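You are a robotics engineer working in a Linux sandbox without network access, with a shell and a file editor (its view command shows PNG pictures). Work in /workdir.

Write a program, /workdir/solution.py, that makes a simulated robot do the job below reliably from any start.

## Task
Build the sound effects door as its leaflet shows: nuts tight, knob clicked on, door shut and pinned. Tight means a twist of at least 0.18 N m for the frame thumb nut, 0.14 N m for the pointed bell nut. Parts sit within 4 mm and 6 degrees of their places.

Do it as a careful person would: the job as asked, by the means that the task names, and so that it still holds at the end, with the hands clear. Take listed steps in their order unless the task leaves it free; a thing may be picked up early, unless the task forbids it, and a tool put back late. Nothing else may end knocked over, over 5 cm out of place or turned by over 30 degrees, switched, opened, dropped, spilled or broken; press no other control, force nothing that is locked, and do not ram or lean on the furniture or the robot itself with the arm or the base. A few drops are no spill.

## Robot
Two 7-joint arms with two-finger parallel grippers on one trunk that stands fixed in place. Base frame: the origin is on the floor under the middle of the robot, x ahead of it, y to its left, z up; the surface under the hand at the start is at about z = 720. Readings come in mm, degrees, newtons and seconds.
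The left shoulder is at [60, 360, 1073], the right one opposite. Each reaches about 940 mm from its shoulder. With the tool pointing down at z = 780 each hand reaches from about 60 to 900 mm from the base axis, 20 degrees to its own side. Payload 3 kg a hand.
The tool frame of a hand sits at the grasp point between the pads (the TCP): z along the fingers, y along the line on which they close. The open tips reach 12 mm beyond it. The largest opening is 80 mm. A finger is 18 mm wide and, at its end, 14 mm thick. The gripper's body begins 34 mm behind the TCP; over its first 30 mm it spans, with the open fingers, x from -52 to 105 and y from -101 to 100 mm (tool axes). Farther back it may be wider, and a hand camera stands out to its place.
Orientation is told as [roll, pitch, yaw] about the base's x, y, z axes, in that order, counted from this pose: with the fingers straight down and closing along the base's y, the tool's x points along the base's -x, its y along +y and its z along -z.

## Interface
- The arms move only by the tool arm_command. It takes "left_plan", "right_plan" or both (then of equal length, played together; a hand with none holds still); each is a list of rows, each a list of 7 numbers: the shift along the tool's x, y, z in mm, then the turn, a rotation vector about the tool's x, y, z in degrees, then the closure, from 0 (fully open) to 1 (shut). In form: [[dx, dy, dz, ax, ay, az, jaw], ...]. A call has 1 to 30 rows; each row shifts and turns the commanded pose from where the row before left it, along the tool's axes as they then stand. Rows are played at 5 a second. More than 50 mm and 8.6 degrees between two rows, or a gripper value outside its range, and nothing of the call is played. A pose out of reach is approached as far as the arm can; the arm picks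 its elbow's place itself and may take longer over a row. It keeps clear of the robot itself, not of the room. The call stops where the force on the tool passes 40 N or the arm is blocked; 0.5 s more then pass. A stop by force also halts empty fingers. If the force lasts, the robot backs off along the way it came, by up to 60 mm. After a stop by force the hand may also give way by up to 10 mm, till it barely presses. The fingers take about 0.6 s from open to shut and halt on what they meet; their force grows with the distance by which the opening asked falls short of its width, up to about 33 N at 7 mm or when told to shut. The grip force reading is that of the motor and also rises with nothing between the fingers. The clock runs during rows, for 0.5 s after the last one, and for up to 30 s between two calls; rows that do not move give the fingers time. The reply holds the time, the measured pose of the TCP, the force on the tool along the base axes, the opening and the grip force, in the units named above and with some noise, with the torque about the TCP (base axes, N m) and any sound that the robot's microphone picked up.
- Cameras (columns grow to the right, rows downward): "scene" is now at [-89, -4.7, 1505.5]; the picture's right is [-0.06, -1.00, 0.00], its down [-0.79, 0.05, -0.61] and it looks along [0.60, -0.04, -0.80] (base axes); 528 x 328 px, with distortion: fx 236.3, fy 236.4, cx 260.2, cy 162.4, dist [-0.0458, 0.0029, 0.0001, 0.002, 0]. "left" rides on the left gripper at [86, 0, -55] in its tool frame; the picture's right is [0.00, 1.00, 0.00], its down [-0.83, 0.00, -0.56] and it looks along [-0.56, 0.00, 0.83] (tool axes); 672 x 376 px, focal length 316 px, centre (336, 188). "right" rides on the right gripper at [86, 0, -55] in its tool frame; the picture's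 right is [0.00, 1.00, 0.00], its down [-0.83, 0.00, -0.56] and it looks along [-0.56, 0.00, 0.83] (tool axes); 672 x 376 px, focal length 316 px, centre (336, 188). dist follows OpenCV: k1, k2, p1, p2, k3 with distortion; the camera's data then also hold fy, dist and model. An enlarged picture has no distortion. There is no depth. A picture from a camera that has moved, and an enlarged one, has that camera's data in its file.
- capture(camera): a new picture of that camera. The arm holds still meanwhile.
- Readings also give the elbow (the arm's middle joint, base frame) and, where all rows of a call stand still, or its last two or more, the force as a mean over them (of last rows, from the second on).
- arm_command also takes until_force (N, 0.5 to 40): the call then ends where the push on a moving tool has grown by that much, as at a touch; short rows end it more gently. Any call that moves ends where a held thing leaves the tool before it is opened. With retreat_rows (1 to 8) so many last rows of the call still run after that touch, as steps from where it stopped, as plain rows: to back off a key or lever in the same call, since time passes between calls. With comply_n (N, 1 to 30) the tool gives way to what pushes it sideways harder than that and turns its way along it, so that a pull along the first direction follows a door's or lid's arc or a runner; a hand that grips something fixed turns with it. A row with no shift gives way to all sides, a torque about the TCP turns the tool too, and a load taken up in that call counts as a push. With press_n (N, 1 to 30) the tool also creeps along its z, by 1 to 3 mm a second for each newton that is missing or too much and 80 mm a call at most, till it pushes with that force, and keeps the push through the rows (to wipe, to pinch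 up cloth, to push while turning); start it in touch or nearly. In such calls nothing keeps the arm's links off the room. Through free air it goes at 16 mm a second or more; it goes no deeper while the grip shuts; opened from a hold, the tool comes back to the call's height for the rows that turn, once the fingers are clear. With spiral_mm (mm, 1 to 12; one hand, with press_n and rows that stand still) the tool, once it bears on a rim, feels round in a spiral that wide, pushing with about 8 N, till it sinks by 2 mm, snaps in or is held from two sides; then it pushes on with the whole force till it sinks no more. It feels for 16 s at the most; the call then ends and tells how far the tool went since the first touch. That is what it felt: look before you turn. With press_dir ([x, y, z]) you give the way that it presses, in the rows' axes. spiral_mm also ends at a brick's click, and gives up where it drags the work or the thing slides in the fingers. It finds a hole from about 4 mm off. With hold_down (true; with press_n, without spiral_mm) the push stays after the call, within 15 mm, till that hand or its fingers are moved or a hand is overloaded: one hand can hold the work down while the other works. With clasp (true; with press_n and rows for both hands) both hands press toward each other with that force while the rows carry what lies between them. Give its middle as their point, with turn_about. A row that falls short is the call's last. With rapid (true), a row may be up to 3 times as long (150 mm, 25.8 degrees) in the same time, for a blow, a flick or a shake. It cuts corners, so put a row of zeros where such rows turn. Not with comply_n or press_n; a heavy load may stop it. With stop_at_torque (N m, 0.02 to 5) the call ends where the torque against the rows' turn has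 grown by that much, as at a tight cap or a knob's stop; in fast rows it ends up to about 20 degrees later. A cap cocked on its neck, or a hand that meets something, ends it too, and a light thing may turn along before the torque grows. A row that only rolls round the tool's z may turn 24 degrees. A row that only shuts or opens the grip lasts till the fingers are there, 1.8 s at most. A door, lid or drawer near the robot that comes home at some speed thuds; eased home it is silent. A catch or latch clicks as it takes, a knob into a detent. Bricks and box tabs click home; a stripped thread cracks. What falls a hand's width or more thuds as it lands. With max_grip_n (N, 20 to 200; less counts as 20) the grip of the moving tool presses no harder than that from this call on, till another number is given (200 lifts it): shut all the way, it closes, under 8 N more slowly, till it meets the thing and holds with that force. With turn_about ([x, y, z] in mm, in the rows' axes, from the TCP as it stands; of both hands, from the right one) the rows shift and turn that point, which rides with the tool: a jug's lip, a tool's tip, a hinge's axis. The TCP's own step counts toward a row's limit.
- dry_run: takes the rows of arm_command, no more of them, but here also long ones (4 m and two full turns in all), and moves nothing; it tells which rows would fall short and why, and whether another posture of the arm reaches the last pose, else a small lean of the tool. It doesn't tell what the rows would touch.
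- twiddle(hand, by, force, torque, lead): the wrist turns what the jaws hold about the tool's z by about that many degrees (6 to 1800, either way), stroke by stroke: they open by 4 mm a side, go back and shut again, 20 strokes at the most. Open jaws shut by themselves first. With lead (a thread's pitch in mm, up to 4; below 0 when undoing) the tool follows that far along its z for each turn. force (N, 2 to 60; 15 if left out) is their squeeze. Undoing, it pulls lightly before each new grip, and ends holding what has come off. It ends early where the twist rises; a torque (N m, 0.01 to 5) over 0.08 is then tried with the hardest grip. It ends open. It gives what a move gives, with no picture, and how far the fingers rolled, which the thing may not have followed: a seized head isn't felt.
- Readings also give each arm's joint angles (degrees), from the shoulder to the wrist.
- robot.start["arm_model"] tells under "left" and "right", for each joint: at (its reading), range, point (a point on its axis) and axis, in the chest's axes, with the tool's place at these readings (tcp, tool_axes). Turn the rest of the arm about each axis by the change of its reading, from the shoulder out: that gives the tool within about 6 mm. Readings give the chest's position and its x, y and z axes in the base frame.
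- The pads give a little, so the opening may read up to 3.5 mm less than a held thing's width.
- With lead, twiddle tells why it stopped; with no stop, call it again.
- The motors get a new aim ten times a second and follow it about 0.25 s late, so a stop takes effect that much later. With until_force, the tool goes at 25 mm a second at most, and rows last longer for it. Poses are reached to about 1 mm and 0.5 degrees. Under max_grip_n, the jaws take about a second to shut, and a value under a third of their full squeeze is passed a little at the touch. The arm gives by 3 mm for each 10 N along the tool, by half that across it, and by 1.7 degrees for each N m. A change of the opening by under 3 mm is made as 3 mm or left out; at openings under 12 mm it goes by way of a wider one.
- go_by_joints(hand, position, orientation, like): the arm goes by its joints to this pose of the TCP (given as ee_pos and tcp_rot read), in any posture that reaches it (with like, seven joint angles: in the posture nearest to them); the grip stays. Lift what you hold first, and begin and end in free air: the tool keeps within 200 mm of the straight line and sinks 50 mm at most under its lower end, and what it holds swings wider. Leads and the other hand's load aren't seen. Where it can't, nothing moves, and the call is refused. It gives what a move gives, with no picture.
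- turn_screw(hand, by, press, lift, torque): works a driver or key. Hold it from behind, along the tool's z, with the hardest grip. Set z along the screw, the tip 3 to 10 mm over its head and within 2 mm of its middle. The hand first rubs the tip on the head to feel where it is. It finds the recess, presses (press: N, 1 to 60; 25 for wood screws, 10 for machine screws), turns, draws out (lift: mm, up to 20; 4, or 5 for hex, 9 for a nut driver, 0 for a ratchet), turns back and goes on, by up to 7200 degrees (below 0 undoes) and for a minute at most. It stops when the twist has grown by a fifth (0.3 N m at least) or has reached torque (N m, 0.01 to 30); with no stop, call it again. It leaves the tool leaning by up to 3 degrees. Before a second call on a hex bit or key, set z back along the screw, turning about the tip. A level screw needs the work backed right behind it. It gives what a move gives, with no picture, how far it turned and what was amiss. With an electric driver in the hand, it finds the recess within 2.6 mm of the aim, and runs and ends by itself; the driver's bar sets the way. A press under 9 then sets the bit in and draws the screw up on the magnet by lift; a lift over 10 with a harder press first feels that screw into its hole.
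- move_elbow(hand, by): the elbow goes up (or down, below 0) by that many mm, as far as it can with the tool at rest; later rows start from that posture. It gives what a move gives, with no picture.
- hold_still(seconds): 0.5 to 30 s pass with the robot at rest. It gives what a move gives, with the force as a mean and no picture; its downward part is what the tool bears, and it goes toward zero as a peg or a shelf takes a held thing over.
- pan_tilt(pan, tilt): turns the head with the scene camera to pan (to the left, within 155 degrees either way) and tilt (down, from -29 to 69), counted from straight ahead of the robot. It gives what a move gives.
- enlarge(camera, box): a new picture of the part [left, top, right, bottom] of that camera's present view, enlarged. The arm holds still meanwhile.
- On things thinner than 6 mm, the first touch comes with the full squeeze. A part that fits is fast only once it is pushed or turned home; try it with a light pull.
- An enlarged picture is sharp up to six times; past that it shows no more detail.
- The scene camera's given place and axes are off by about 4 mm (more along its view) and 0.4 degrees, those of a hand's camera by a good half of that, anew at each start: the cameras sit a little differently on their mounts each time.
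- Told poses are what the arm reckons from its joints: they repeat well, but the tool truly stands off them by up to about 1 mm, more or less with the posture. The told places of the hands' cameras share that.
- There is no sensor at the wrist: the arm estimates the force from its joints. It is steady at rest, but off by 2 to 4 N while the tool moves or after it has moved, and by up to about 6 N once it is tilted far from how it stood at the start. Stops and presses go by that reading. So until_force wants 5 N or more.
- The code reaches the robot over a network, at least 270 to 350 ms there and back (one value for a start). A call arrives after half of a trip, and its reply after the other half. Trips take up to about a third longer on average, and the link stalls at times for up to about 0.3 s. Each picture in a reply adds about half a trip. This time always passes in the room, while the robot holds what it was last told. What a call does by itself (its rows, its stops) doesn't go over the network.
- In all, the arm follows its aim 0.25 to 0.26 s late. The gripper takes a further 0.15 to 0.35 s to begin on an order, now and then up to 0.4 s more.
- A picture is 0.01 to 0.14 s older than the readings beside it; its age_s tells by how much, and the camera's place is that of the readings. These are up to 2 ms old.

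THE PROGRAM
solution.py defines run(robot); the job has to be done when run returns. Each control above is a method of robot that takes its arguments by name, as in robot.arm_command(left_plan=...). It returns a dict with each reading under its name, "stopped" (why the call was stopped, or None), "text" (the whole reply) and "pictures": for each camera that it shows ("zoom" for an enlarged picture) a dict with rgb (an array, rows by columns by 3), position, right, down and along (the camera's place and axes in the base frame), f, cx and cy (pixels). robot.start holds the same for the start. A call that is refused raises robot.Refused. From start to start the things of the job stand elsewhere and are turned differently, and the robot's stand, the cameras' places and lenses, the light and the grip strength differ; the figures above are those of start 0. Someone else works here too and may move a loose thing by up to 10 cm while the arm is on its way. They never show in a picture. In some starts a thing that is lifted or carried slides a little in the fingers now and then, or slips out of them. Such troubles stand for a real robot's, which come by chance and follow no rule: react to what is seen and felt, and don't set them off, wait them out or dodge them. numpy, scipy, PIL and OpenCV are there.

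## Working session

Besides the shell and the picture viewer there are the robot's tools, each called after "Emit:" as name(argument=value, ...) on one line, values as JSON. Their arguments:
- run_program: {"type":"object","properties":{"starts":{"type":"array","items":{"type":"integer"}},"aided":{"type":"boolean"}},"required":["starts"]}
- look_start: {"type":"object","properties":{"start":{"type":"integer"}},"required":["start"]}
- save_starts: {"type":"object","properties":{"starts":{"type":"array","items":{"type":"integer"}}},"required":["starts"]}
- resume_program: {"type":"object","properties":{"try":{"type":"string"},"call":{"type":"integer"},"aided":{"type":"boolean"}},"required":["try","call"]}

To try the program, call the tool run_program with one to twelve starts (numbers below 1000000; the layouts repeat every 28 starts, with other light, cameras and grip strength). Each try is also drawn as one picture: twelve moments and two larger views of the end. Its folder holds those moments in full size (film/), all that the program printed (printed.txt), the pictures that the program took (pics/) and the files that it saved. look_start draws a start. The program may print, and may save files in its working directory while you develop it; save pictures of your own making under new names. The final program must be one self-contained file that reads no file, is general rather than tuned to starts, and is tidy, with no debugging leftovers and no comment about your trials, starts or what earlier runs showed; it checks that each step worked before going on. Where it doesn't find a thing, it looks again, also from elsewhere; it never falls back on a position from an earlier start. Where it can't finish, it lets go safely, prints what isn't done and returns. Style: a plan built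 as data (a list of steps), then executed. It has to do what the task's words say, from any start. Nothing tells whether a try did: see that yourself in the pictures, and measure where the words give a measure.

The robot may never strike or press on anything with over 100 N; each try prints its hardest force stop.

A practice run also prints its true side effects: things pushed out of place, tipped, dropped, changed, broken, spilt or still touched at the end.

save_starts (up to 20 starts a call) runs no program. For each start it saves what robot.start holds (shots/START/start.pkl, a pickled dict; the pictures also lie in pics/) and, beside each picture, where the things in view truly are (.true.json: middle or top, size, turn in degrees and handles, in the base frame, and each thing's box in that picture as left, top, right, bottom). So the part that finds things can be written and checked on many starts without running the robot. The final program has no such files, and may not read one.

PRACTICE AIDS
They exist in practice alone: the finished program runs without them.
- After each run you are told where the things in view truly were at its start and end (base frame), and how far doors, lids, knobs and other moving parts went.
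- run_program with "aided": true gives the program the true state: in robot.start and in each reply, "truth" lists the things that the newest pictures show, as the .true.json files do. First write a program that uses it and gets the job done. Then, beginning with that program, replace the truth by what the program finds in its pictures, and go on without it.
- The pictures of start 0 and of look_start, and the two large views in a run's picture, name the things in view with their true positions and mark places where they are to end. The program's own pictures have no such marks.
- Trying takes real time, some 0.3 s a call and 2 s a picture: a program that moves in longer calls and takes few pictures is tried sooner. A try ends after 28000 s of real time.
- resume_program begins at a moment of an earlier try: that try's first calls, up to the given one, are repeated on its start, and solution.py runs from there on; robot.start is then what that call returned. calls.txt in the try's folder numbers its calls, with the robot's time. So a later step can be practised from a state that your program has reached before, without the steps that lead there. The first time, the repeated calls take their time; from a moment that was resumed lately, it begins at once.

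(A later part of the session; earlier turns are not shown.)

```bash
cd /workdir; ls; wc -l src/*; cat build.sh; ls runs | tail -30
```

```text
__pycache__
build.sh
dev
dev.pkl
log.txt
mont.py
pics
pk.py
runs
shots
solution.py
src
src_bak_a
src_bak_b
src_bak_c
src_bak_d
src_bak_e
src_bak_f
src_bak_g
src_bak_h
start0
truthtab.py
v
    15 src/00_head.py
    79 src/10_geometry.py
   151 src/20_shapes.py
   202 src/30_parts.py
    76 src/40_picture.py
   128 src/45_fit.py
   244 src/47_find.py
   197 src/50_kinematics.py
   131 src/55_grips.py
   264 src/60_arm.py
   170 src/70_cell.py
   355 src/75_choice.py
   266 src/77_survey.py
   283 src/80_skills.py
   130 src/85_actions.py
    66 src/90_plan.py
    94 src/95_run.py
  2851 total
#!/bin/bash
cd /workdir; cat src/*.py > solution.py
if [ "$1" == "dev" ]; then shift; cat dev/harness.py "$@" >> solution.py; fi
python3 -m py_compile solution.py; python3 -m pyflakes solution.py 2>/dev/null | grep -v "redefinition\|imported but" | head
032_start61
032_start62
032_start63
032_start64
032_start65
032_start66
032_start67
032_start69
033_start84
033_start86
033_start87
033_start88
033_start89
033_start91
033_start93
033_start94
033_start95
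033_start97
034_start117
034_start121
034_start123
034_start57
034_start68
034_start70
034_start73
034_start74
034_start76
034_start78
034_start79
034_start80
```

```bash
cd /workdir; cat src/85_actions* src/90_plan* src/95_run*
```

```text
# ---------------------------------------------------------------- the actions of the plan


def bring_within_reach(cell, step):
    """Moves a part to a better spot now, if it can, where it could not be fitted well from where it lies."""
    part = cell[step.part]
    with foreseeing(cell, step):
        cost = np.inf if cell.holder(part) else way_to_fit(cell, step).cost
    part.handy = cost < GOOD_ENOUGH or move_to_better_spot(cell, step, cost)
    if cell.holder(part):
        put_away(cell, cell.holder(part))


def look_over(cell, part):
    """Pictures of a part from wherever a hand sees it well."""
    picture = hand_view(cell, part.middle(), 280, 50)
    if picture is None:
        raise Trouble(f"no hand can see the {part.name}")
    return [picture] + cell.enlarge(picture, part.middle(), 140)


def seen_on_frame(cell, part, pictures, least=0.5):
    things = [part] + [thing for thing in cell.built() if thing is not part]
    return not cell.measure(pictures, things, needed=[part], least=least)


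def inspect(cell, step, pictures):
    """Checks that a part sits in its place."""
    part = cell[step.part]
    if not seen_on_frame(cell, part, pictures):
        part.lose()
        raise Trouble(f"the {part.name} is not seen in its place")
    error = inv(step.seat(cell)) @ part.pose
    if np.linalg.norm(apply(error, step.pivot) - step.pivot) > 3 or angle_between(error[:3, 2], Z) > 5:
        part.fast = False
        if not step.torque:
            part.rest_as_it_is()
        raise Trouble(f"the {part.name} is not home")


def found_in_place(cell, step):
    """Whether a part that was lost close to its place is there after all, or on the way in."""
    part, seat = cell[step.part], step.seat(cell)
    if np.linalg.norm(apply(seat, part.centre) - part.last_seen) > 100 or step.backed and not part.fast:
        return False
    with supposing(cell):
        part.pose = seat
        pictures = look_over(cell, part)
    for height in np.arange(0, step.depth, 5):
        part.pose, part.fitted_by = seat @ shift(0, 0, height), step
        if seen_on_frame(cell, part, pictures, CONFIRMED):
            return True
    part.pose, part.fitted_by = None, None
    return False


def tighten_again(cell, step):
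    stand = min(placings(cell, step), key=lambda stand: stand.cost, default=None)
    if not stand:
        raise Trouble(f"no hand reaches the {step.part}")
    fitting = Fitting(cell, step, stand)
    stand.arm.travel(stand.postures[0])
    if not seen_on_frame(cell, fitting.part, fitting.pictures(stand.arm)):
        fitting.part.lose()
        raise Trouble(f"the {step.part} is not seen on its stud")
    fitting.tighten()


def make_room(cell, part):
    """Moves a neighbour away that keeps the hands from a part, and tells whether that was done."""
    for step in PLAN[len(cell.done):]:
        other = cell[step.part]
        if other is not part and other in cell.loose() and near_to(part.points(), other.points(), 70).any():
            with supposing(cell):
                other.pose = None
                freed = picks(cell, part, part.pose)
            if freed and persist(cell, move_to_better_spot, step):
                return True
    return False


def fit_part(cell, step):
    part = cell[step.part]
    if part.fitted_by:
        if step.torque and not part.fast:
            tighten_again(cell, step)
        return inspect(cell, step, look_over(cell, part))
    way, posts = watched_way(cell, step)
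    if not way and move_to_better_spot(cell, step):
        way, posts = watched_way(cell, step)
    if not way:
        if not cell.holder(part) and not make_room(cell, part):
            sweep_clear(cell, part)
        raise Trouble(f"no way was found to fit the {part.name}")
    fitting = Fitting(cell, step, way.stands[-1])
    fetch(cell, part, way)
    fitting.carry_out(posts)
    inspect(cell, step, fitting.pictures(fitting.arm) + fitting.pictures(fitting.arm.other, not step.torque))
    fitting.arm.other.park()


def door_ajar(cell):
    return -azimuth((inv(cell["hinge post"].pose) @ cell["door"].pose)[:2, 0])


def shut_door(cell, step):
    """Takes an open door by its top and swings it to."""
    door = cell["door"]
    if door_ajar(cell) < NEARLY_SHUT + 2:
        return
    stand = min(swings(cell, door_ajar(cell)), key=lambda stand: stand.cost, default=None)
    if not stand:
        raise Trouble("no hand can shut the door")
    arm = stand.arm
    arm.other.park()
    arm.set_opening(stand.grip.opening)
    arm.travel(stand.postures[0])
    if cell.measure([arm.capture()], cell.built(), needed=[door]):
        raise Trouble("the door is not where it was")
    close_on(arm, door, stand.grip)
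    start, ajar = arm.pose, door_ajar(cell)
    try:
        arm.expect_free(arm.play([door_seat(cell, angle) @ inv(door_seat(cell, ajar)) @ start
                                  for angle in np.linspace(ajar, 0.5, int(ajar / 2) + 2)[1:]]))
    finally:
        let_go(arm, stand.grip)
    if cell.measure([arm.capture()], cell.built(), needed=[door]) or door_ajar(cell) > NEARLY_SHUT + 2:
        raise Trouble("the door is not shut")


# ---------------------------------------------------------------- the plan


@dataclass(eq=False)
class Step:
    """One step of the leaflet. A part that is fitted goes in along its own -z."""
    title: str
    part: str
    host: str                       # what it is fitted to
    seat: object                    # its pose at the end of the step, as a function of the cell
    depth: float = 0                # how far it goes in from the first contact
    marks: tuple = ((0, 0, 0),)     # its points that make that contact
    drive: object = Fitting.lower   # how it is taken home
    action: object = fit_part
    tilt: float = 120               # how far the tool may lean from the part's axis
    lead_in: tuple = (0, 0, 35)     # from where it comes to hover over its seat
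    backed: float = 0               # how far behind its seat the other hand takes the push
    torque: float = 0               # the twist (N m) from which it is tight
    drop: float = 0                 # how far short of its seat it may be let go
    pivot: tuple = (0, 0, 0)        # round which point it has play once it is in
    play: tuple = (0.5, 0.5, 1.5, 1, 1, 0.01)


def on(host, pose):
    return lambda cell: cell[host].pose @ pose


def door_seat(cell, ajar=NEARLY_SHUT):
    return cell["hinge post"].pose @ shift(PINTLE) @ turn(Z, -ajar) @ shift(-KNUCKLE)


def lintel_seat(cell):
    left, right = (apply(cell[post].pose, POST_HEIGHT * Z) for post in ("hinge post", "latch post"))
    return shift((left + right) / 2) @ turn(Z, azimuth(right - left))


def post_step(post, x):
    return Step(f"stand the {post} in its socket", post, "plinth", on("plinth", shift(x, SOCKET_Y, 0)),
                TENON_LENGTH, ((0, 0, -TENON_LENGTH),), play=(0.3, 0.3, 1.5, 0.7, 0.7, 1))


def nut_step(nut, post):
    return Step(f"tighten a thumb nut on the {post}", nut, post, on(post, shift(0, 0, POST_HEIGHT + LINTEL_HEIGHT)),
                STUD_TOP - POST_HEIGHT - LINTEL_HEIGHT, drive=Fitting.screw, tilt=NUT_LEAN, torque=0.18)


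HINGED = {"pivot": KNUCKLE, "play": (0.4, 0.4, 1.5, 0.4, 0.4, 4)}
PLAN = [
    post_step("hinge post", -SOCKET_X),
    post_step("latch post", SOCKET_X),
    Step("hang the door", "door", "hinge post", lambda cell: door_seat(cell, cell.ajar),
         20.2, (KNUCKLE, KNUCKLE + HINGE_SPACING * Z), Fitting.hang, lead_in=(0, -50, 0), **HINGED),
    Step("click the knob on", "knob", "door", on("door", SPINDLE), 9.3, drive=Fitting.click, tilt=60, backed=DOOR_BACK),
    Step("shut the door", "door", "hinge post", door_seat, drive=None, action=shut_door, **HINGED),
    Step("pin the door", "pin", "door", on("door", shift(HASP_EYE - PIN_SHANK * Z)), PIN_SHANK, drive=Fitting.bolt,
         tilt=90, lead_in=(0, 0, 20), drop=9, pivot=(0, 0, PIN_SHANK), play=(0.5, 0.5, 1.5, 3, 3, 0.01)),
    Step("lay the lintel on the posts", "lintel", "plinth", lintel_seat, STUD_TOP - POST_HEIGHT,
         ((-SOCKET_X, 0, 0), (SOCKET_X, 0, 0)), tilt=20, play=(1, 1, 1.5, 0.5, 0.5, 0.5)),
    nut_step("first nut", "hinge post"),
    nut_step("second nut", "latch post"),
    Step("put the dome on", "dome", "lintel", on("lintel", shift(0, 0, DOME_SEAT)), BELL_STUD_TOP - DOME_SEAT, tilt=45),
    Step("tighten the bell nut", "bell nut", "lintel", on("lintel", shift(0, 0, DOME_SEAT + DOME_HEIGHT)),
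         BELL_STUD_TOP - DOME_SEAT - DOME_HEIGHT, drive=Fitting.screw, tilt=NUT_LEAN, torque=0.14),
]


# ---------------------------------------------------------------- carrying out the plan

TRIES = 8


def feel_hands(cell):
    """Notes what has slipped out of a hand."""
    for arm in cell.arms:
        if arm.load:
            arm.play([arm.pose] * 5)
            if arm.opening < 1.5:
                arm.load.lose()
                arm.load = None


def look_round(cell, part):
    """Finds the parts anew that a fallen one has knocked aside."""
    for other in cell.loose():
        if other is not part and not other.firm and near_to(part.points(), other.points(), 25).any():
            if cell.measure(look_over(cell, other), [other], least=CONFIRMED):
                other.lose()
                locate(cell, other, other.last_seen, fallen=True)


def recover(cell, step, afresh):
    """Takes the hands away after trouble, and finds the frame, the step's part and what has moved."""
    feel_hands(cell)
    part, plinth = cell[step.part], cell["plinth"]
    for arm in cell.arms:
        if arm.load and (afresh or arm.load is not part or not look_at(cell, arm, part)):
            put_away(cell, arm)
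    overview = cell.overview()
    if cell.measure([overview], cell.built(), needed=[plinth]):
        locate(cell, plinth, plinth.middle(), fallen=False)
    follow_moves(cell, Search(overview))
    for thing in cell.loose():
        thing.handy = False
    if part.pose is None and not found_in_place(cell, step):
        locate(cell, part, part.last_seen, fallen=True)
        part.faint = np.linalg.norm(part.middle() - part.last_seen) < 8
        look_round(cell, part)


def persist(cell, action, step):
    for attempt in range(TRIES):
        try:
            if attempt or cell[step.part].pose is None:
                recover(cell, step, afresh=attempt % 3 == 0)
            return action(cell, step)
        except Trouble as trouble:
            print(f"Trouble with the step '{step.title}': {trouble}.")
    raise Trouble(f"the step '{step.title}' is given up")


def prepare(cell):
    for _ in range(3):
        try:
            find_kit(cell)
            return choose_ajar(cell)
        except Trouble as trouble:
            print(f"Trouble with finding the kit: {trouble}.")
    raise Trouble("the kit is not found")


def stand_down(cell):
    """Sets down what is still held and takes the hands away."""
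    for _ in range(TRIES):
        try:
            feel_hands(cell)
            for arm in cell.arms:
                if arm.load:
                    put_away(cell, arm)
            return cell.park()
        except Trouble as trouble:
            print(f"Trouble with clearing the hands: {trouble}.")


def run(robot):
    cell = Cell(robot)
    try:
        prepare(cell)
        for step in PLAN:
            for coming in 2 * PLAN[len(cell.done):]:
                if coming.drive and not cell[coming.part].handy:
                    persist(cell, bring_within_reach, coming)
            persist(cell, step.action, step)
            cell.done.append(step)
    except Trouble as trouble:
        print(f"Stopping: {trouble}.")
    stand_down(cell)
    left = [step.title for step in PLAN[len(cell.done):]]
    print(f"Not done: {'; '.join(left)}." if left else "The door is built, shut and pinned.")
```

```bash
cd /workdir; cat src/80_skills* src/60_arm*
```

```text
# ---------------------------------------------------------------- handling parts


def look_at(cell, arm, part, least=0.5):
    """Measures a part with a hand's camera, and tells whether it is where it was thought to be."""
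    picture = arm.capture()
    closer = cell.enlarge(picture, part.middle(), 80) if part.kind in ROUND else []
    return not cell.measure([picture] + closer, [part], least=least)


def close_on(arm, part, grip, spin=np.eye(4)):
    tool = part.pose @ spin @ grip.tool
    stopped = any(arm.line(goal, 4, until_force=7)["stopped"] for goal in (tool @ shift(0, 0, -25), tool))
    if not stopped:
        arm.set_opening(0)
    if stopped or not grip.width - 5 < arm.opening < grip.width + 2:
        grip.cost += 1
        let_go(arm, grip)
        raise Trouble(f"the {arm.side} hand has not got the {part.name}")
    arm.load, arm.grip, arm.in_hand = part, grip, inv(grip.tool)


def let_go(arm, grip):
    arm.load = None
    arm.set_opening(grip.opening)
    arm.glide(arm.pose @ shift(0, 0, -STAND_OFF), 10)


def check_hold(cell, arm):
    if not look_at(cell, arm, arm.load):
        raise Trouble(f"the {arm.load.name} is not seen in the {arm.side} hand")


def check_place(cell, arm, part):
    if not look_at(cell, arm, part, 0.4 if part.faint else 0.72):
        part.lose()
        raise Trouble(f"the {part.name} is not where it was")


def pick_up(cell, part, stand):
    arm = stand.arm
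    arm.other.park()
    arm.set_opening(stand.grip.opening)
    arm.travel(stand.postures[0])
    part.spin(stand.symmetry)
    check_place(cell, arm, part)
    close_on(arm, part, stand.grip)
    arm.glide(shift(0, 0, LIFT) @ arm.pose, 8)
    check_hold(cell, arm)


def hand_over(cell, part, giver, taker, postures):
    giving, taking, spin = postures
    taker.arm.park()
    giver.arm.travel(giving[1])
    check_hold(cell, giver.arm)
    taker.arm.set_opening(taker.grip.opening)
    taker.arm.travel(taking[0])
    if not look_at(cell, taker.arm, part):
        taker.grip.cost += 1
        raise Trouble(f"the {taker.arm.side} hand does not see the {part.name}")
    close_on(taker.arm, part, taker.grip, spin)
    let_go(giver.arm, giver.grip)
    part.spin(spin)
    giver.arm.park()
    check_hold(cell, taker.arm)


def fetch(cell, part, way):
    """Brings a part into the last hand of a way, and returns that stand."""
    if not cell.holder(part):
        pick_up(cell, part, way.stands[0])
    for giver, taker, postures in zip(way.stands, way.stands[1:], way.meetings):
        hand_over(cell, part, giver, taker, postures)
    return way.stands[-1]


def set_down(cell, part, stand, spot, rest):
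    """Lowers a held part till it meets the table, and lets it go."""
    arm, pose = stand.arm, spot @ rest @ stand.symmetry
    arm.other.park()
    arm.travel(stand.postures[2])
    height = 8 if look_at(cell, arm, part) else 30
    arm.glide(shift(0, 0, height) @ pose @ inv(arm.in_hand))
    if not arm.line(shift(0, 0, -height) @ pose @ inv(arm.in_hand), 1.5, until_force=5)["stopped"]:
        raise Trouble(f"the {part.name} meets no table")
    part.pose, part.rest = pose, rest @ stand.symmetry
    let_go(arm, stand.grip)
    check_place(cell, arm, part)


def move_to_better_spot(cell, step, cost_as_it_lies=np.inf):
    """Tells whether a better spot for the step's part was found."""
    part, found = cell[step.part], way_to_better_spot(cell, step, cost_as_it_lies)
    if found:
        way, spot, rest = found
        set_down(cell, part, fetch(cell, part, way), spot, rest)
    return bool(found)


def sweep_clear(cell, part):
    """Pushes a part that no hand can grip towards open ground; it has to be found anew afterwards."""
    found = best_sweep(cell, part)
    if not found:
        raise Trouble(f"no hand reaches the {part.name}")
    arm, postures = found
    above, behind, pushed, away = arm.tool(postures)
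    arm.other.park()
    arm.set_opening(0)
    arm.travel(postures[0])
    if not arm.line(behind, 4, until_force=7)["stopped"]:
        arm.line(pushed, 4, until_force=8)
    moved = (arm.pose[:3, 3] - behind[:3, 3]) * (1, 1, 0)
    arm.glide(shift(away[:3, 3] - pushed[:3, 3]) @ arm.pose, 8)
    part.pose = shift(moved) @ part.pose
    arm.park()
    part.lose()


def put_away(cell, arm):
    """Sets a hand's load down on a free spot: lying if the hand can lay it, or else as it hangs."""
    part = arm.load
    for rest in RESTS[part.kind] + [resting(part.kind, part.pose[2, :3])]:
        for spot in free_spots(cell, part, rest)[:20]:
            for stand in picks(cell, part, spot @ rest, [arm.grip]):
                if stand.arm is arm:
                    return set_down(cell, part, stand, spot, rest)
    raise Trouble(f"no free spot is found for the {part.name}")


# ---------------------------------------------------------------- fitting parts

THREAD_PITCH, TURNS_AT_A_GO = 1.0, 1.5


class Fitting:
    """The work on one step, once a hand holds its part."""

    def __init__(self, cell, step, stand):
        self.cell, self.step, self.stand, self.planned_seat = cell, step, stand, step.seat(cell)
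        self.arm, self.part = stand.arm, cell[step.part]

    def tool(self, height, aside=(0, 0, 0), spin=0):
        """The tool's pose with the part so high over its seat."""
        over = shift(np.add(aside, height * Z)) @ turn(Z, spin)
        return self.step.seat(self.cell) @ over @ self.stand.symmetry @ inv(self.arm.in_hand)

    def height(self):
        return apply(inv(self.step.seat(self.cell)), self.part.pose[:3, 3])[2]

    def pictures(self, arm, closely=True):
        picture = arm.capture()
        marks = apply(self.part.pose, self.step.marks) if closely else ()
        return [picture] + [closer for mark in marks for closer in self.cell.enlarge(picture, mark, 75)]

    def measure(self, pictures):
        """Measures the part and all that is built."""
        things = [self.part] + [thing for thing in self.cell.built() if thing is not self.part]
        unseen = self.cell.measure(pictures, things, needed=[self.part, self.cell[self.step.host]])
        if unseen:
            raise Trouble(f"the {unseen[0].name} is not where it should be")

    def hover(self, posts):
        """Brings the part to just over its place and measures it there."""
        watcher = self.arm.other
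        watcher.park()
        self.arm.travel(self.stand.postures[0])
        watcher.travel(posts[-1])
        small = self.part.kind in ROUND
        self.measure(self.pictures(self.arm, small) + self.pictures(watcher, small))
        self.arm.glide(self.tool(self.step.depth + HOVER, self.step.lead_in))
        self.arm.glide(self.tool(self.step.depth + HOVER), 8)
        pictures = self.pictures(self.arm)
        for posture in posts[::-1]:
            watcher.travel(posture)
            pictures += self.pictures(watcher)
        self.measure(pictures)

    def enter(self, down_to, force):
        self.arm.glide(self.tool(self.step.depth + 3), 3)
        return self.arm.line(self.tool(down_to), 2, until_force=force)

    def release(self):
        self.part.fitted_by = self.step
        let_go(self.arm, self.stand.grip)

    def lower(self):
        """Lets a part down into its place, and wiggles it if it binds on the way."""
        self.enter(-2.5, 12)
        if 2.5 < self.height() < self.step.depth - 2:
            heights = np.arange(self.height(), -2.5, -1.0)
            self.arm.play([self.tool(height, spin=0.7 * np.sin(k * np.pi / 3)) for k, height in enumerate(heights)],
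                          until_force=24)
        if self.height() > 2.5:
            raise Trouble(f"the {self.part.name} does not go in")
        self.release()
        self.part.pose = self.step.seat(self.cell) @ self.stand.symmetry

    def hang(self):
        self.enter(-2, 12)
        if self.height() > 2.5:
            raise Trouble("the door does not go onto its pintles")
        self.arm.line(door_seat(self.cell, self.cell.ajar - NEARLY_SHUT) @ inv(self.arm.in_hand), 2)
        self.release()

    def click(self):
        """Squeezes the knob home between its hand and the other hand's fingertips behind the door."""
        worker, backer, seat, postures = self.arm, self.arm.other, self.step.seat(self.cell), self.stand.backing
        push, moved = -seat[:3, 2], seat @ inv(self.planned_seat)
        backer.set_opening(0)
        backer.travel(postures[0])
        backer.glide(shift(-8.5 * push) @ moved @ backer.tool(postures[1]), 5)
        self.enter(2, 8)
        if self.height() > 5:
            raise Trouble("the knob does not go onto its spindle")
        aims, before = {arm: arm.pose[:3, 3] for arm in (worker, backer)}, worker.reading("ft_force")
        moves, heard = {worker: 1.2 * push, backer: -1.0 * push}, None
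        while not heard and (before - worker.reading("ft_force")) @ push < 34 and self.height() > -10:
            heard = self.cell.nudge(moves).get("heard")
            aims = {arm: aims[arm] + moves[arm] for arm in aims}
        self.cell.nudge({arm: ((arm.pose[:3, 3] - aims[arm]) @ push + 3 * (arm is backer)) * push for arm in aims}, 3)
        backer.glide(backer.tool(postures[0]))
        if not heard:
            raise Trouble("the knob does not click")
        self.part.fast = True
        self.release()

    def bolt(self):
        """Sets the pin into the hasp, leads the hasp over the latch and lets the pin drop through both."""
        self.enter(PIN_SHANK - 6.5, 8)
        if self.height() > PIN_SHANK - 4.5:
            raise Trouble("the pin does not go into the hasp")
        self.cell.move(self.cell["door"], door_seat(self.cell, 0))
        latch = apply(self.cell["latch post"].pose, LATCH_EYE)
        aside = apply(inv(self.step.seat(self.cell)), latch) * (1, 1, 0)
        self.arm.line(self.tool(PIN_SHANK - 7.5, aside), 1.5, until_force=8)
        self.arm.line(self.tool(self.step.drop, aside), 2, until_force=8)
        if self.height() > self.step.drop + 2:
            raise Trouble("the pin does not go into the latch")
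        self.release()
        self.part.pose = self.step.seat(self.cell) @ self.stand.symmetry

    def screw(self):
        """Sets a nut on its stud and turns it tight."""
        self.enter(2, 6)
        if self.height() > self.step.depth - 2.5:
            raise Trouble(f"the {self.part.name} does not go onto its stud")
        self.part.fitted_by, self.arm.load = self.step, None
        self.tighten()

    def tighten(self):
        """Turns a nut that stands on its stud till its twist is well over what is asked.

        The hand is set anew on the stud's axis after each few strokes, since it wanders while it turns.
        """
        arm, grip, height, stopped = self.arm, self.stand.grip, self.height(), None
        arm.set_opening(grip.opening)
        arm.other.park()
        for margin in 8 * [1.4] + 2 * [1.2]:
            self.part.pose = self.step.seat(self.cell) @ shift(0, 0, height) @ self.stand.symmetry
            tool = shift(Z) @ self.part.pose @ grip.tool
            arm.glide(frame((align(arm.pose[:3, 2], tool[:3, 2]) @ arm.pose)[:3, :3], tool[:3, 3]), 4)
            stopped = self.cell.call("twiddle", hand=arm.side, by=360 * TURNS_AT_A_GO, lead=THREAD_PITCH,
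                                     torque=margin * self.step.torque)["stopped"]
            arm.jaw, height = 1 - arm.opening / 80, max(height - TURNS_AT_A_GO * THREAD_PITCH, 0)
            if stopped:
                break
        self.part.fast = "torque asked for" in (stopped or "")
        self.release()
        if not self.part.fast:
            raise Trouble(f"the {self.part.name} does not get tight")
        self.part.pose = self.step.seat(self.cell) @ self.stand.symmetry

    def carry_out(self, posts):
        self.hover(posts)
        try:
            self.step.drive(self)
        except Trouble:
            if self.arm.load:
                self.arm.line(self.tool(self.step.depth + HOVER), 3)
            raise


# ---------------------------------------------------------------- moving an arm

OPEN_AIR = 300.0    # how high over the table a hand is clear of everything


class Trouble(Exception):
    """A step did not go as it should."""


def told_angles(tool):
    """A tool's roll, pitch and yaw as the robot counts them."""
    yaw = azimuth(-tool[:, 0])
    rest = turn(Z, -yaw) @ tool @ TOOL_DOWN
    return [float(angle) for angle in (azimuth((rest[1, 1], -rest[1, 2])), azimuth((rest[0, 0], -rest[2, 0])), yaw)]


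class Arm(Kinematics):
    """One arm with its gripper and its camera."""

    def __init__(self, cell, side):
        super().__init__(side, cell.robot.start)
        self.cell, self.side = cell, side
        self.jaw, self.lens, self.vias = 0.0, LENS, []
        self.load, self.grip, self.in_hand = None, None, None
        parking = shift(330, 520 if side == "left" else -520, 1100) @ TOOL_DOWN
        postures, strains = self.postures(parking[None])
        self.parked = postures[0, np.argmin(strains[0])]

    def reading(self, name):
        return np.array(self.cell.readings[f"{self.side}_{name}"], float)

    @property
    def pose(self):
        angles = Rotation.from_euler("xyz", self.reading("tcp_rot"), degrees=True)
        return frame(angles.as_matrix(), self.reading("ee_pos")) @ TOOL_DOWN

    @property
    def joints(self):
        return self.from_reading(self.reading("joint angles"))

    @property
    def opening(self):
        return float(self.reading("grip_width"))

    @property
    def other(self):
        return next(arm for arm in self.cell.arms if arm is not self)

    def solids(self, joints, loaded=True):
        """The solids of the arm, its hand and its load, each with its poses for many postures."""
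        tools = self.tool(np.atleast_2d(joints))
        load = carry(tools @ self.in_hand, self.load.shape.solids) if self.load and loaded else []
        return hand_solids(tools, self.opening) + load + self.link_solids(joints)

    def berth(self, joints=None):
        """The arm's solids as the other arm must reckon with them: the robot keeps its links well apart."""
        joints = self.joints if joints is None else joints
        links = [(poses, half + BERTH, is_round) for poses, half, is_round in self.link_solids(joints)]
        return self.solids(joints) + links

    def play(self, poses, **options):
        """Leads the tool through the poses, one a row, and returns the last reply."""
        steps = [twist(inv(a) @ b) for a, b in zip([self.pose] + list(poses), poses)]
        rows = [[*map(float, step), self.jaw] for step in steps]
        for first in range(0, len(rows), 30):
            reply = self.cell.call("arm_command", **{f"{self.side}_plan": rows[first:first + 30]}, **options)
            if reply["stopped"]:
                break
        return reply

    def line(self, goal, stride=20.0, rest=0, **options):
        """Moves the tool straight to the goal, by about stride mm a row."""
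        start = self.pose
        step = twist(inv(start) @ goal)
        rows = int(np.ceil(max(np.linalg.norm(step[:3]) / stride, np.linalg.norm(step[3:]) / 5, 1)))
        poses = [start @ from_twist(step * (i + 1) / rows) for i in range(rows)]
        return self.play(poses + [goal] * rest, **options)

    def expect_free(self, reply):
        if reply["stopped"]:
            raise Trouble(f"the {self.side} arm was stopped: {reply['stopped']}")

    def glide(self, goal, stride=15.0):
        """Moves straight through free air, and stops at an unexpected touch."""
        self.expect_free(self.line(goal, stride, until_force=12))

    def set_opening(self, opening, **options):
        jaw = float(np.clip(1 - opening / 80, 0, 1))
        if jaw != self.jaw or abs(opening - self.opening) > 3:
            self.jaw = jaw
            self.play([self.pose] * 2, **options)

    def way_out(self, joints, room, margin):
        """The nearest posture with enough room that a straight move reaches without coming closer to anything."""
        tool, here = self.tool(joints), room.clearance(self.solids(joints), margin)[0]
        slopes = [unit(heading(side) + rise * Z) for rise in (2, 0.5) for side in range(0, 360, 45)]
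        directions = np.array([Z, -tool[:3, 2], *slopes])
        postures = np.tile(joints, (len(directions), 1))
        best, most = joints, here
        for length in range(12, 260, 12):
            if most >= margin or not len(directions):
                break
            goals = np.array([shift(length * direction) @ tool for direction in directions])
            postures, reached = self.solve(goals, postures, 6)
            clear = np.where(reached, room.clearance(self.solids(postures), margin), -np.inf)
            if clear.max() > most:
                best, most = postures[clear.argmax()], clear.max()
            directions, postures = directions[clear > here - 1.5], postures[clear > here - 1.5]
        return best, most

    def passes(self, a, b, room, margin):
        way = np.linspace(a, b, int(np.abs(b - a).max() / 2) + 2)
        return all(room.clearance(self.solids(way[part]), margin).min() >= margin
                   for part in (slice(len(way) // 10, None, 5), slice(None)))

    def detour(self, start, end, room, margin):
        """The shortest clear chain of postures from start to end; a load should stay over the table."""
        between = start + np.clip(CHANCE.uniform(-0.6, 1.6, (90, 1)), 0, 1) * (end - start)
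        tools = self.tool(between)
        tools[:, :3, 3] += CHANCE.uniform((-260, -140, -60), (40, 140, 280), (90, 3))
        vias, reached = self.solve(tools, between, 20, 0.2)
        vias = np.vstack([vias[reached & (self.strain(vias) < MOST_STRAIN)], self.parked, *self.vias[-12:]])
        nodes = np.vstack([start, end, vias[room.clearance(self.solids(vias), 50) >= margin + 3]])
        points, clear = self.tool(nodes)[:, :3, 3], set()
        places, tolls = np.c_[nodes, points / 4], 8 + 50 * (bool(self.load) and self.cell.table.margin(points) < 50)
        lengths = np.linalg.norm(places[:, None] - places, axis=2) + np.reshape(tolls, (-1, 1)) + tolls
        for _ in range(250):
            nexts = dijkstra(lengths, indices=1, return_predecessors=True)[1]
            path = [0]
            while path[-1] not in (1, -9999):
                path.append(nexts[path[-1]])
            if path[-1] != 1:
                break
            for leg in sorted(set(zip(path, path[1:])) - clear):
                if not self.passes(*nodes[list(leg)], room, margin):
                    lengths[leg] = lengths[leg[::-1]] = np.inf
                    break
                clear.add(leg)
            else:
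                self.vias += list(nodes[path[1:-1]])
                return list(nodes[path])
        return None

    def route(self, source, goal, room, tightness=(0.85, 0.7, 0.55, 0.45)):
        """Postures that lead from one to another without touching anything, or None."""
        (start, first), (end, last) = (self.way_out(joints, room, 36) for joints in (source, goal))
        for margin in np.multiply(tightness, min(first, last)):
            way = [start, end] if self.passes(start, end, room, margin) else self.detour(start, end, room, margin)
            if way:
                return np.array([source, *way, goal])
        return None

    def travel(self, goal):
        """Takes the arm to a posture through free air."""
        room = self.cell.room(self.other.berth())
        if max(gap(self.pose, self.tool(goal))) > 2:
            legs = [self.route(self.joints, goal, room)]
            if legs[0] is None:
                legs = [self.route(self.joints, self.parked, room), self.route(self.parked, goal, room)]
            if any(leg is None for leg in legs):
                raise Trouble(f"the {self.side} arm finds no clear way")
            self.follow(np.vstack(legs))
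        if np.abs(goal - self.joints).max() > 25:
            self.swing_elbow(goal, room)

    def follow(self, way):
        """Leads the tool as it goes with a chain of postures, easing in and out."""
        fine = np.vstack([np.linspace(a, b, 60) for a, b in zip(way, way[1:])])
        tools = self.tool(fine)
        steps = np.array([gap(a, b) for a, b in zip(tools, tools[1:])])
        cost = np.max([steps[:, 0] / 28, steps[:, 1] / 5.5, np.abs(np.diff(fine, axis=0)).max(axis=1) / 7], axis=0)
        along = np.r_[0, np.cumsum(cost)]
        share = np.linspace(0, 1, int(along[-1] * 1.05) + 3)[1:]
        marks = along[-1] * (share - 0.4 * np.sin(2 * np.pi * share) / (2 * np.pi))
        postures = np.array([np.interp(marks, along, joint) for joint in fine.T]).T
        self.expect_free(self.play(list(self.tool(postures))))

    def swing_elbow(self, goal, room):
        """Changes from the posture that the robot has chosen to the planned one, as far as that is safe.

        The tool sways meanwhile, so below the open air this is done by small steps.
        """
        pose, chain = self.tool(goal), [self.joints]
        if height_over_table(self.solids(goal))[0] > OPEN_AIR:
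            chain.append(goal)
        else:
            for left in range(int(np.abs(goal - chain[0]).max() / 22) + 1, 0, -1):
                chain += list(self.solve(pose[None], [chain[-1] + (goal - chain[-1]) / left], 20)[0])
            if not all(np.abs(b - a).max() < 45 and self.passes(a, b, room, 5) for a, b in zip(chain, chain[1:])):
                return
        for posture in chain[1:]:
            try:
                reply = self.cell.call("go_by_joints", hand=self.side, position=pose[:3, 3].tolist(),
                                       orientation=told_angles(pose), like=self.to_reading(posture).tolist())
            except Trouble:
                return
            self.expect_free(reply)

    def waiting(self):
        """The posture in which the arm keeps out of the way; a load stays over the table."""
        if not self.load:
            return self.parked
        tools = np.array([shift(x, np.sign(self.shoulder[1]) * y, 1120) @ TOOL_DOWN
                          for y in (480, 380, 280) for x in (400, 500, 600)])
        postures, strains = self.postures(tools[[np.argmax(self.cell.table.margin(tools[:, :3, 3]) > 70)]])
        return postures[0, np.argmin(strains[0])]

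    def park(self):
        posture = self.waiting()
        if gap(self.pose, self.tool(posture))[0] > 20:
            self.travel(posture)

    def capture(self):
        data = self.cell.call("capture", camera=self.side)["pictures"][self.side]
        self.cell.readings[f"{self.side}_tcp_rot"] = told_angles(told_pose(data) @ inv(LENS))
        eye = (self.pose @ self.lens)[:3, 3]
        blockers = [(at, *solid) for at, *solid in self.cell.robot_solids()
                    if distance_to(apply(inv(at), eye), *solid) > 20]
        return Picture(data, self.side, self.pose, self.lens, blockers)

    def rate(self, room, paths, openings):
        """Postures for short paths of tool poses, and their costs (infinite if one won't do)."""
        count, length = paths.shape[:2]
        postures, costs = np.zeros((count, length, 7)), np.full(count, np.inf)
        openings = np.broadcast_to(openings, count)
        hands = hand_solids(paths.reshape(-1, 4, 4), np.repeat(openings, length))
        left = np.flatnonzero(height_over_table(hands).reshape(count, length).min(axis=1) > 1.2)
        if len(left):
            joints, strains = self.postures(paths[left, 0])
            postures[left, 0], costs[left] = joints[range(len(left)), strains.argmin(axis=1)], strains.min(axis=1)
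        for k in range(1, length):
            left = np.flatnonzero(costs < MOST_STRAIN)
            if len(left):
                postures[left, k], reached = self.solve(paths[left, k], postures[left, k - 1], 18, 0.2)
                costs[left] = np.where(reached, np.maximum(costs[left], self.strain(postures[left, k])), np.inf)
        costs[costs >= MOST_STRAIN] = np.inf
        for k in range(length):
            left = np.flatnonzero(np.isfinite(costs))
            if len(left):
                links = room.clearance(self.link_solids(postures[left, k]), 60)
                cramped = ((60 - links) / 40) ** 2 / 2 + np.maximum(20 - links, 0) / 8
                costs[left] += np.where(links > 10, cramped, np.inf)
        left = np.flatnonzero(np.isfinite(costs))
        if len(left):
            hand = swept_clearance(room, paths[left], openings[left])
            costs[left] += np.where(hand > 1.5, (np.maximum(12 - hand, 0) / 11) ** 3 + (25 - hand) / 200, np.inf)
        return postures, costs


def swept_clearance(room, paths, openings):
    """How close (25 at the most) a hand comes to anything on each of many paths that run straight from pose to pose."""
    corners, least = paths.swapaxes(0, 1), np.full(len(paths), 25.0)
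    stages = [(tools, 25) for tools in corners]
    for a, b in zip(corners, corners[1:]):
        length = np.linalg.norm((b - a)[:, :3, 3], axis=1).max()
        stages += [(tools, 9) for tools in np.linspace(a, b, int(length / 12) + 2)[1:-1]]
    for tools, enough in stages:
        left = np.flatnonzero(least > 0)
        if len(left):
            clear = room.clearance(hand_solids(tools[left], openings[left]), enough, False)
            least[left] = np.where(clear < enough, np.minimum(least[left], clear), least[left])
    return least
```

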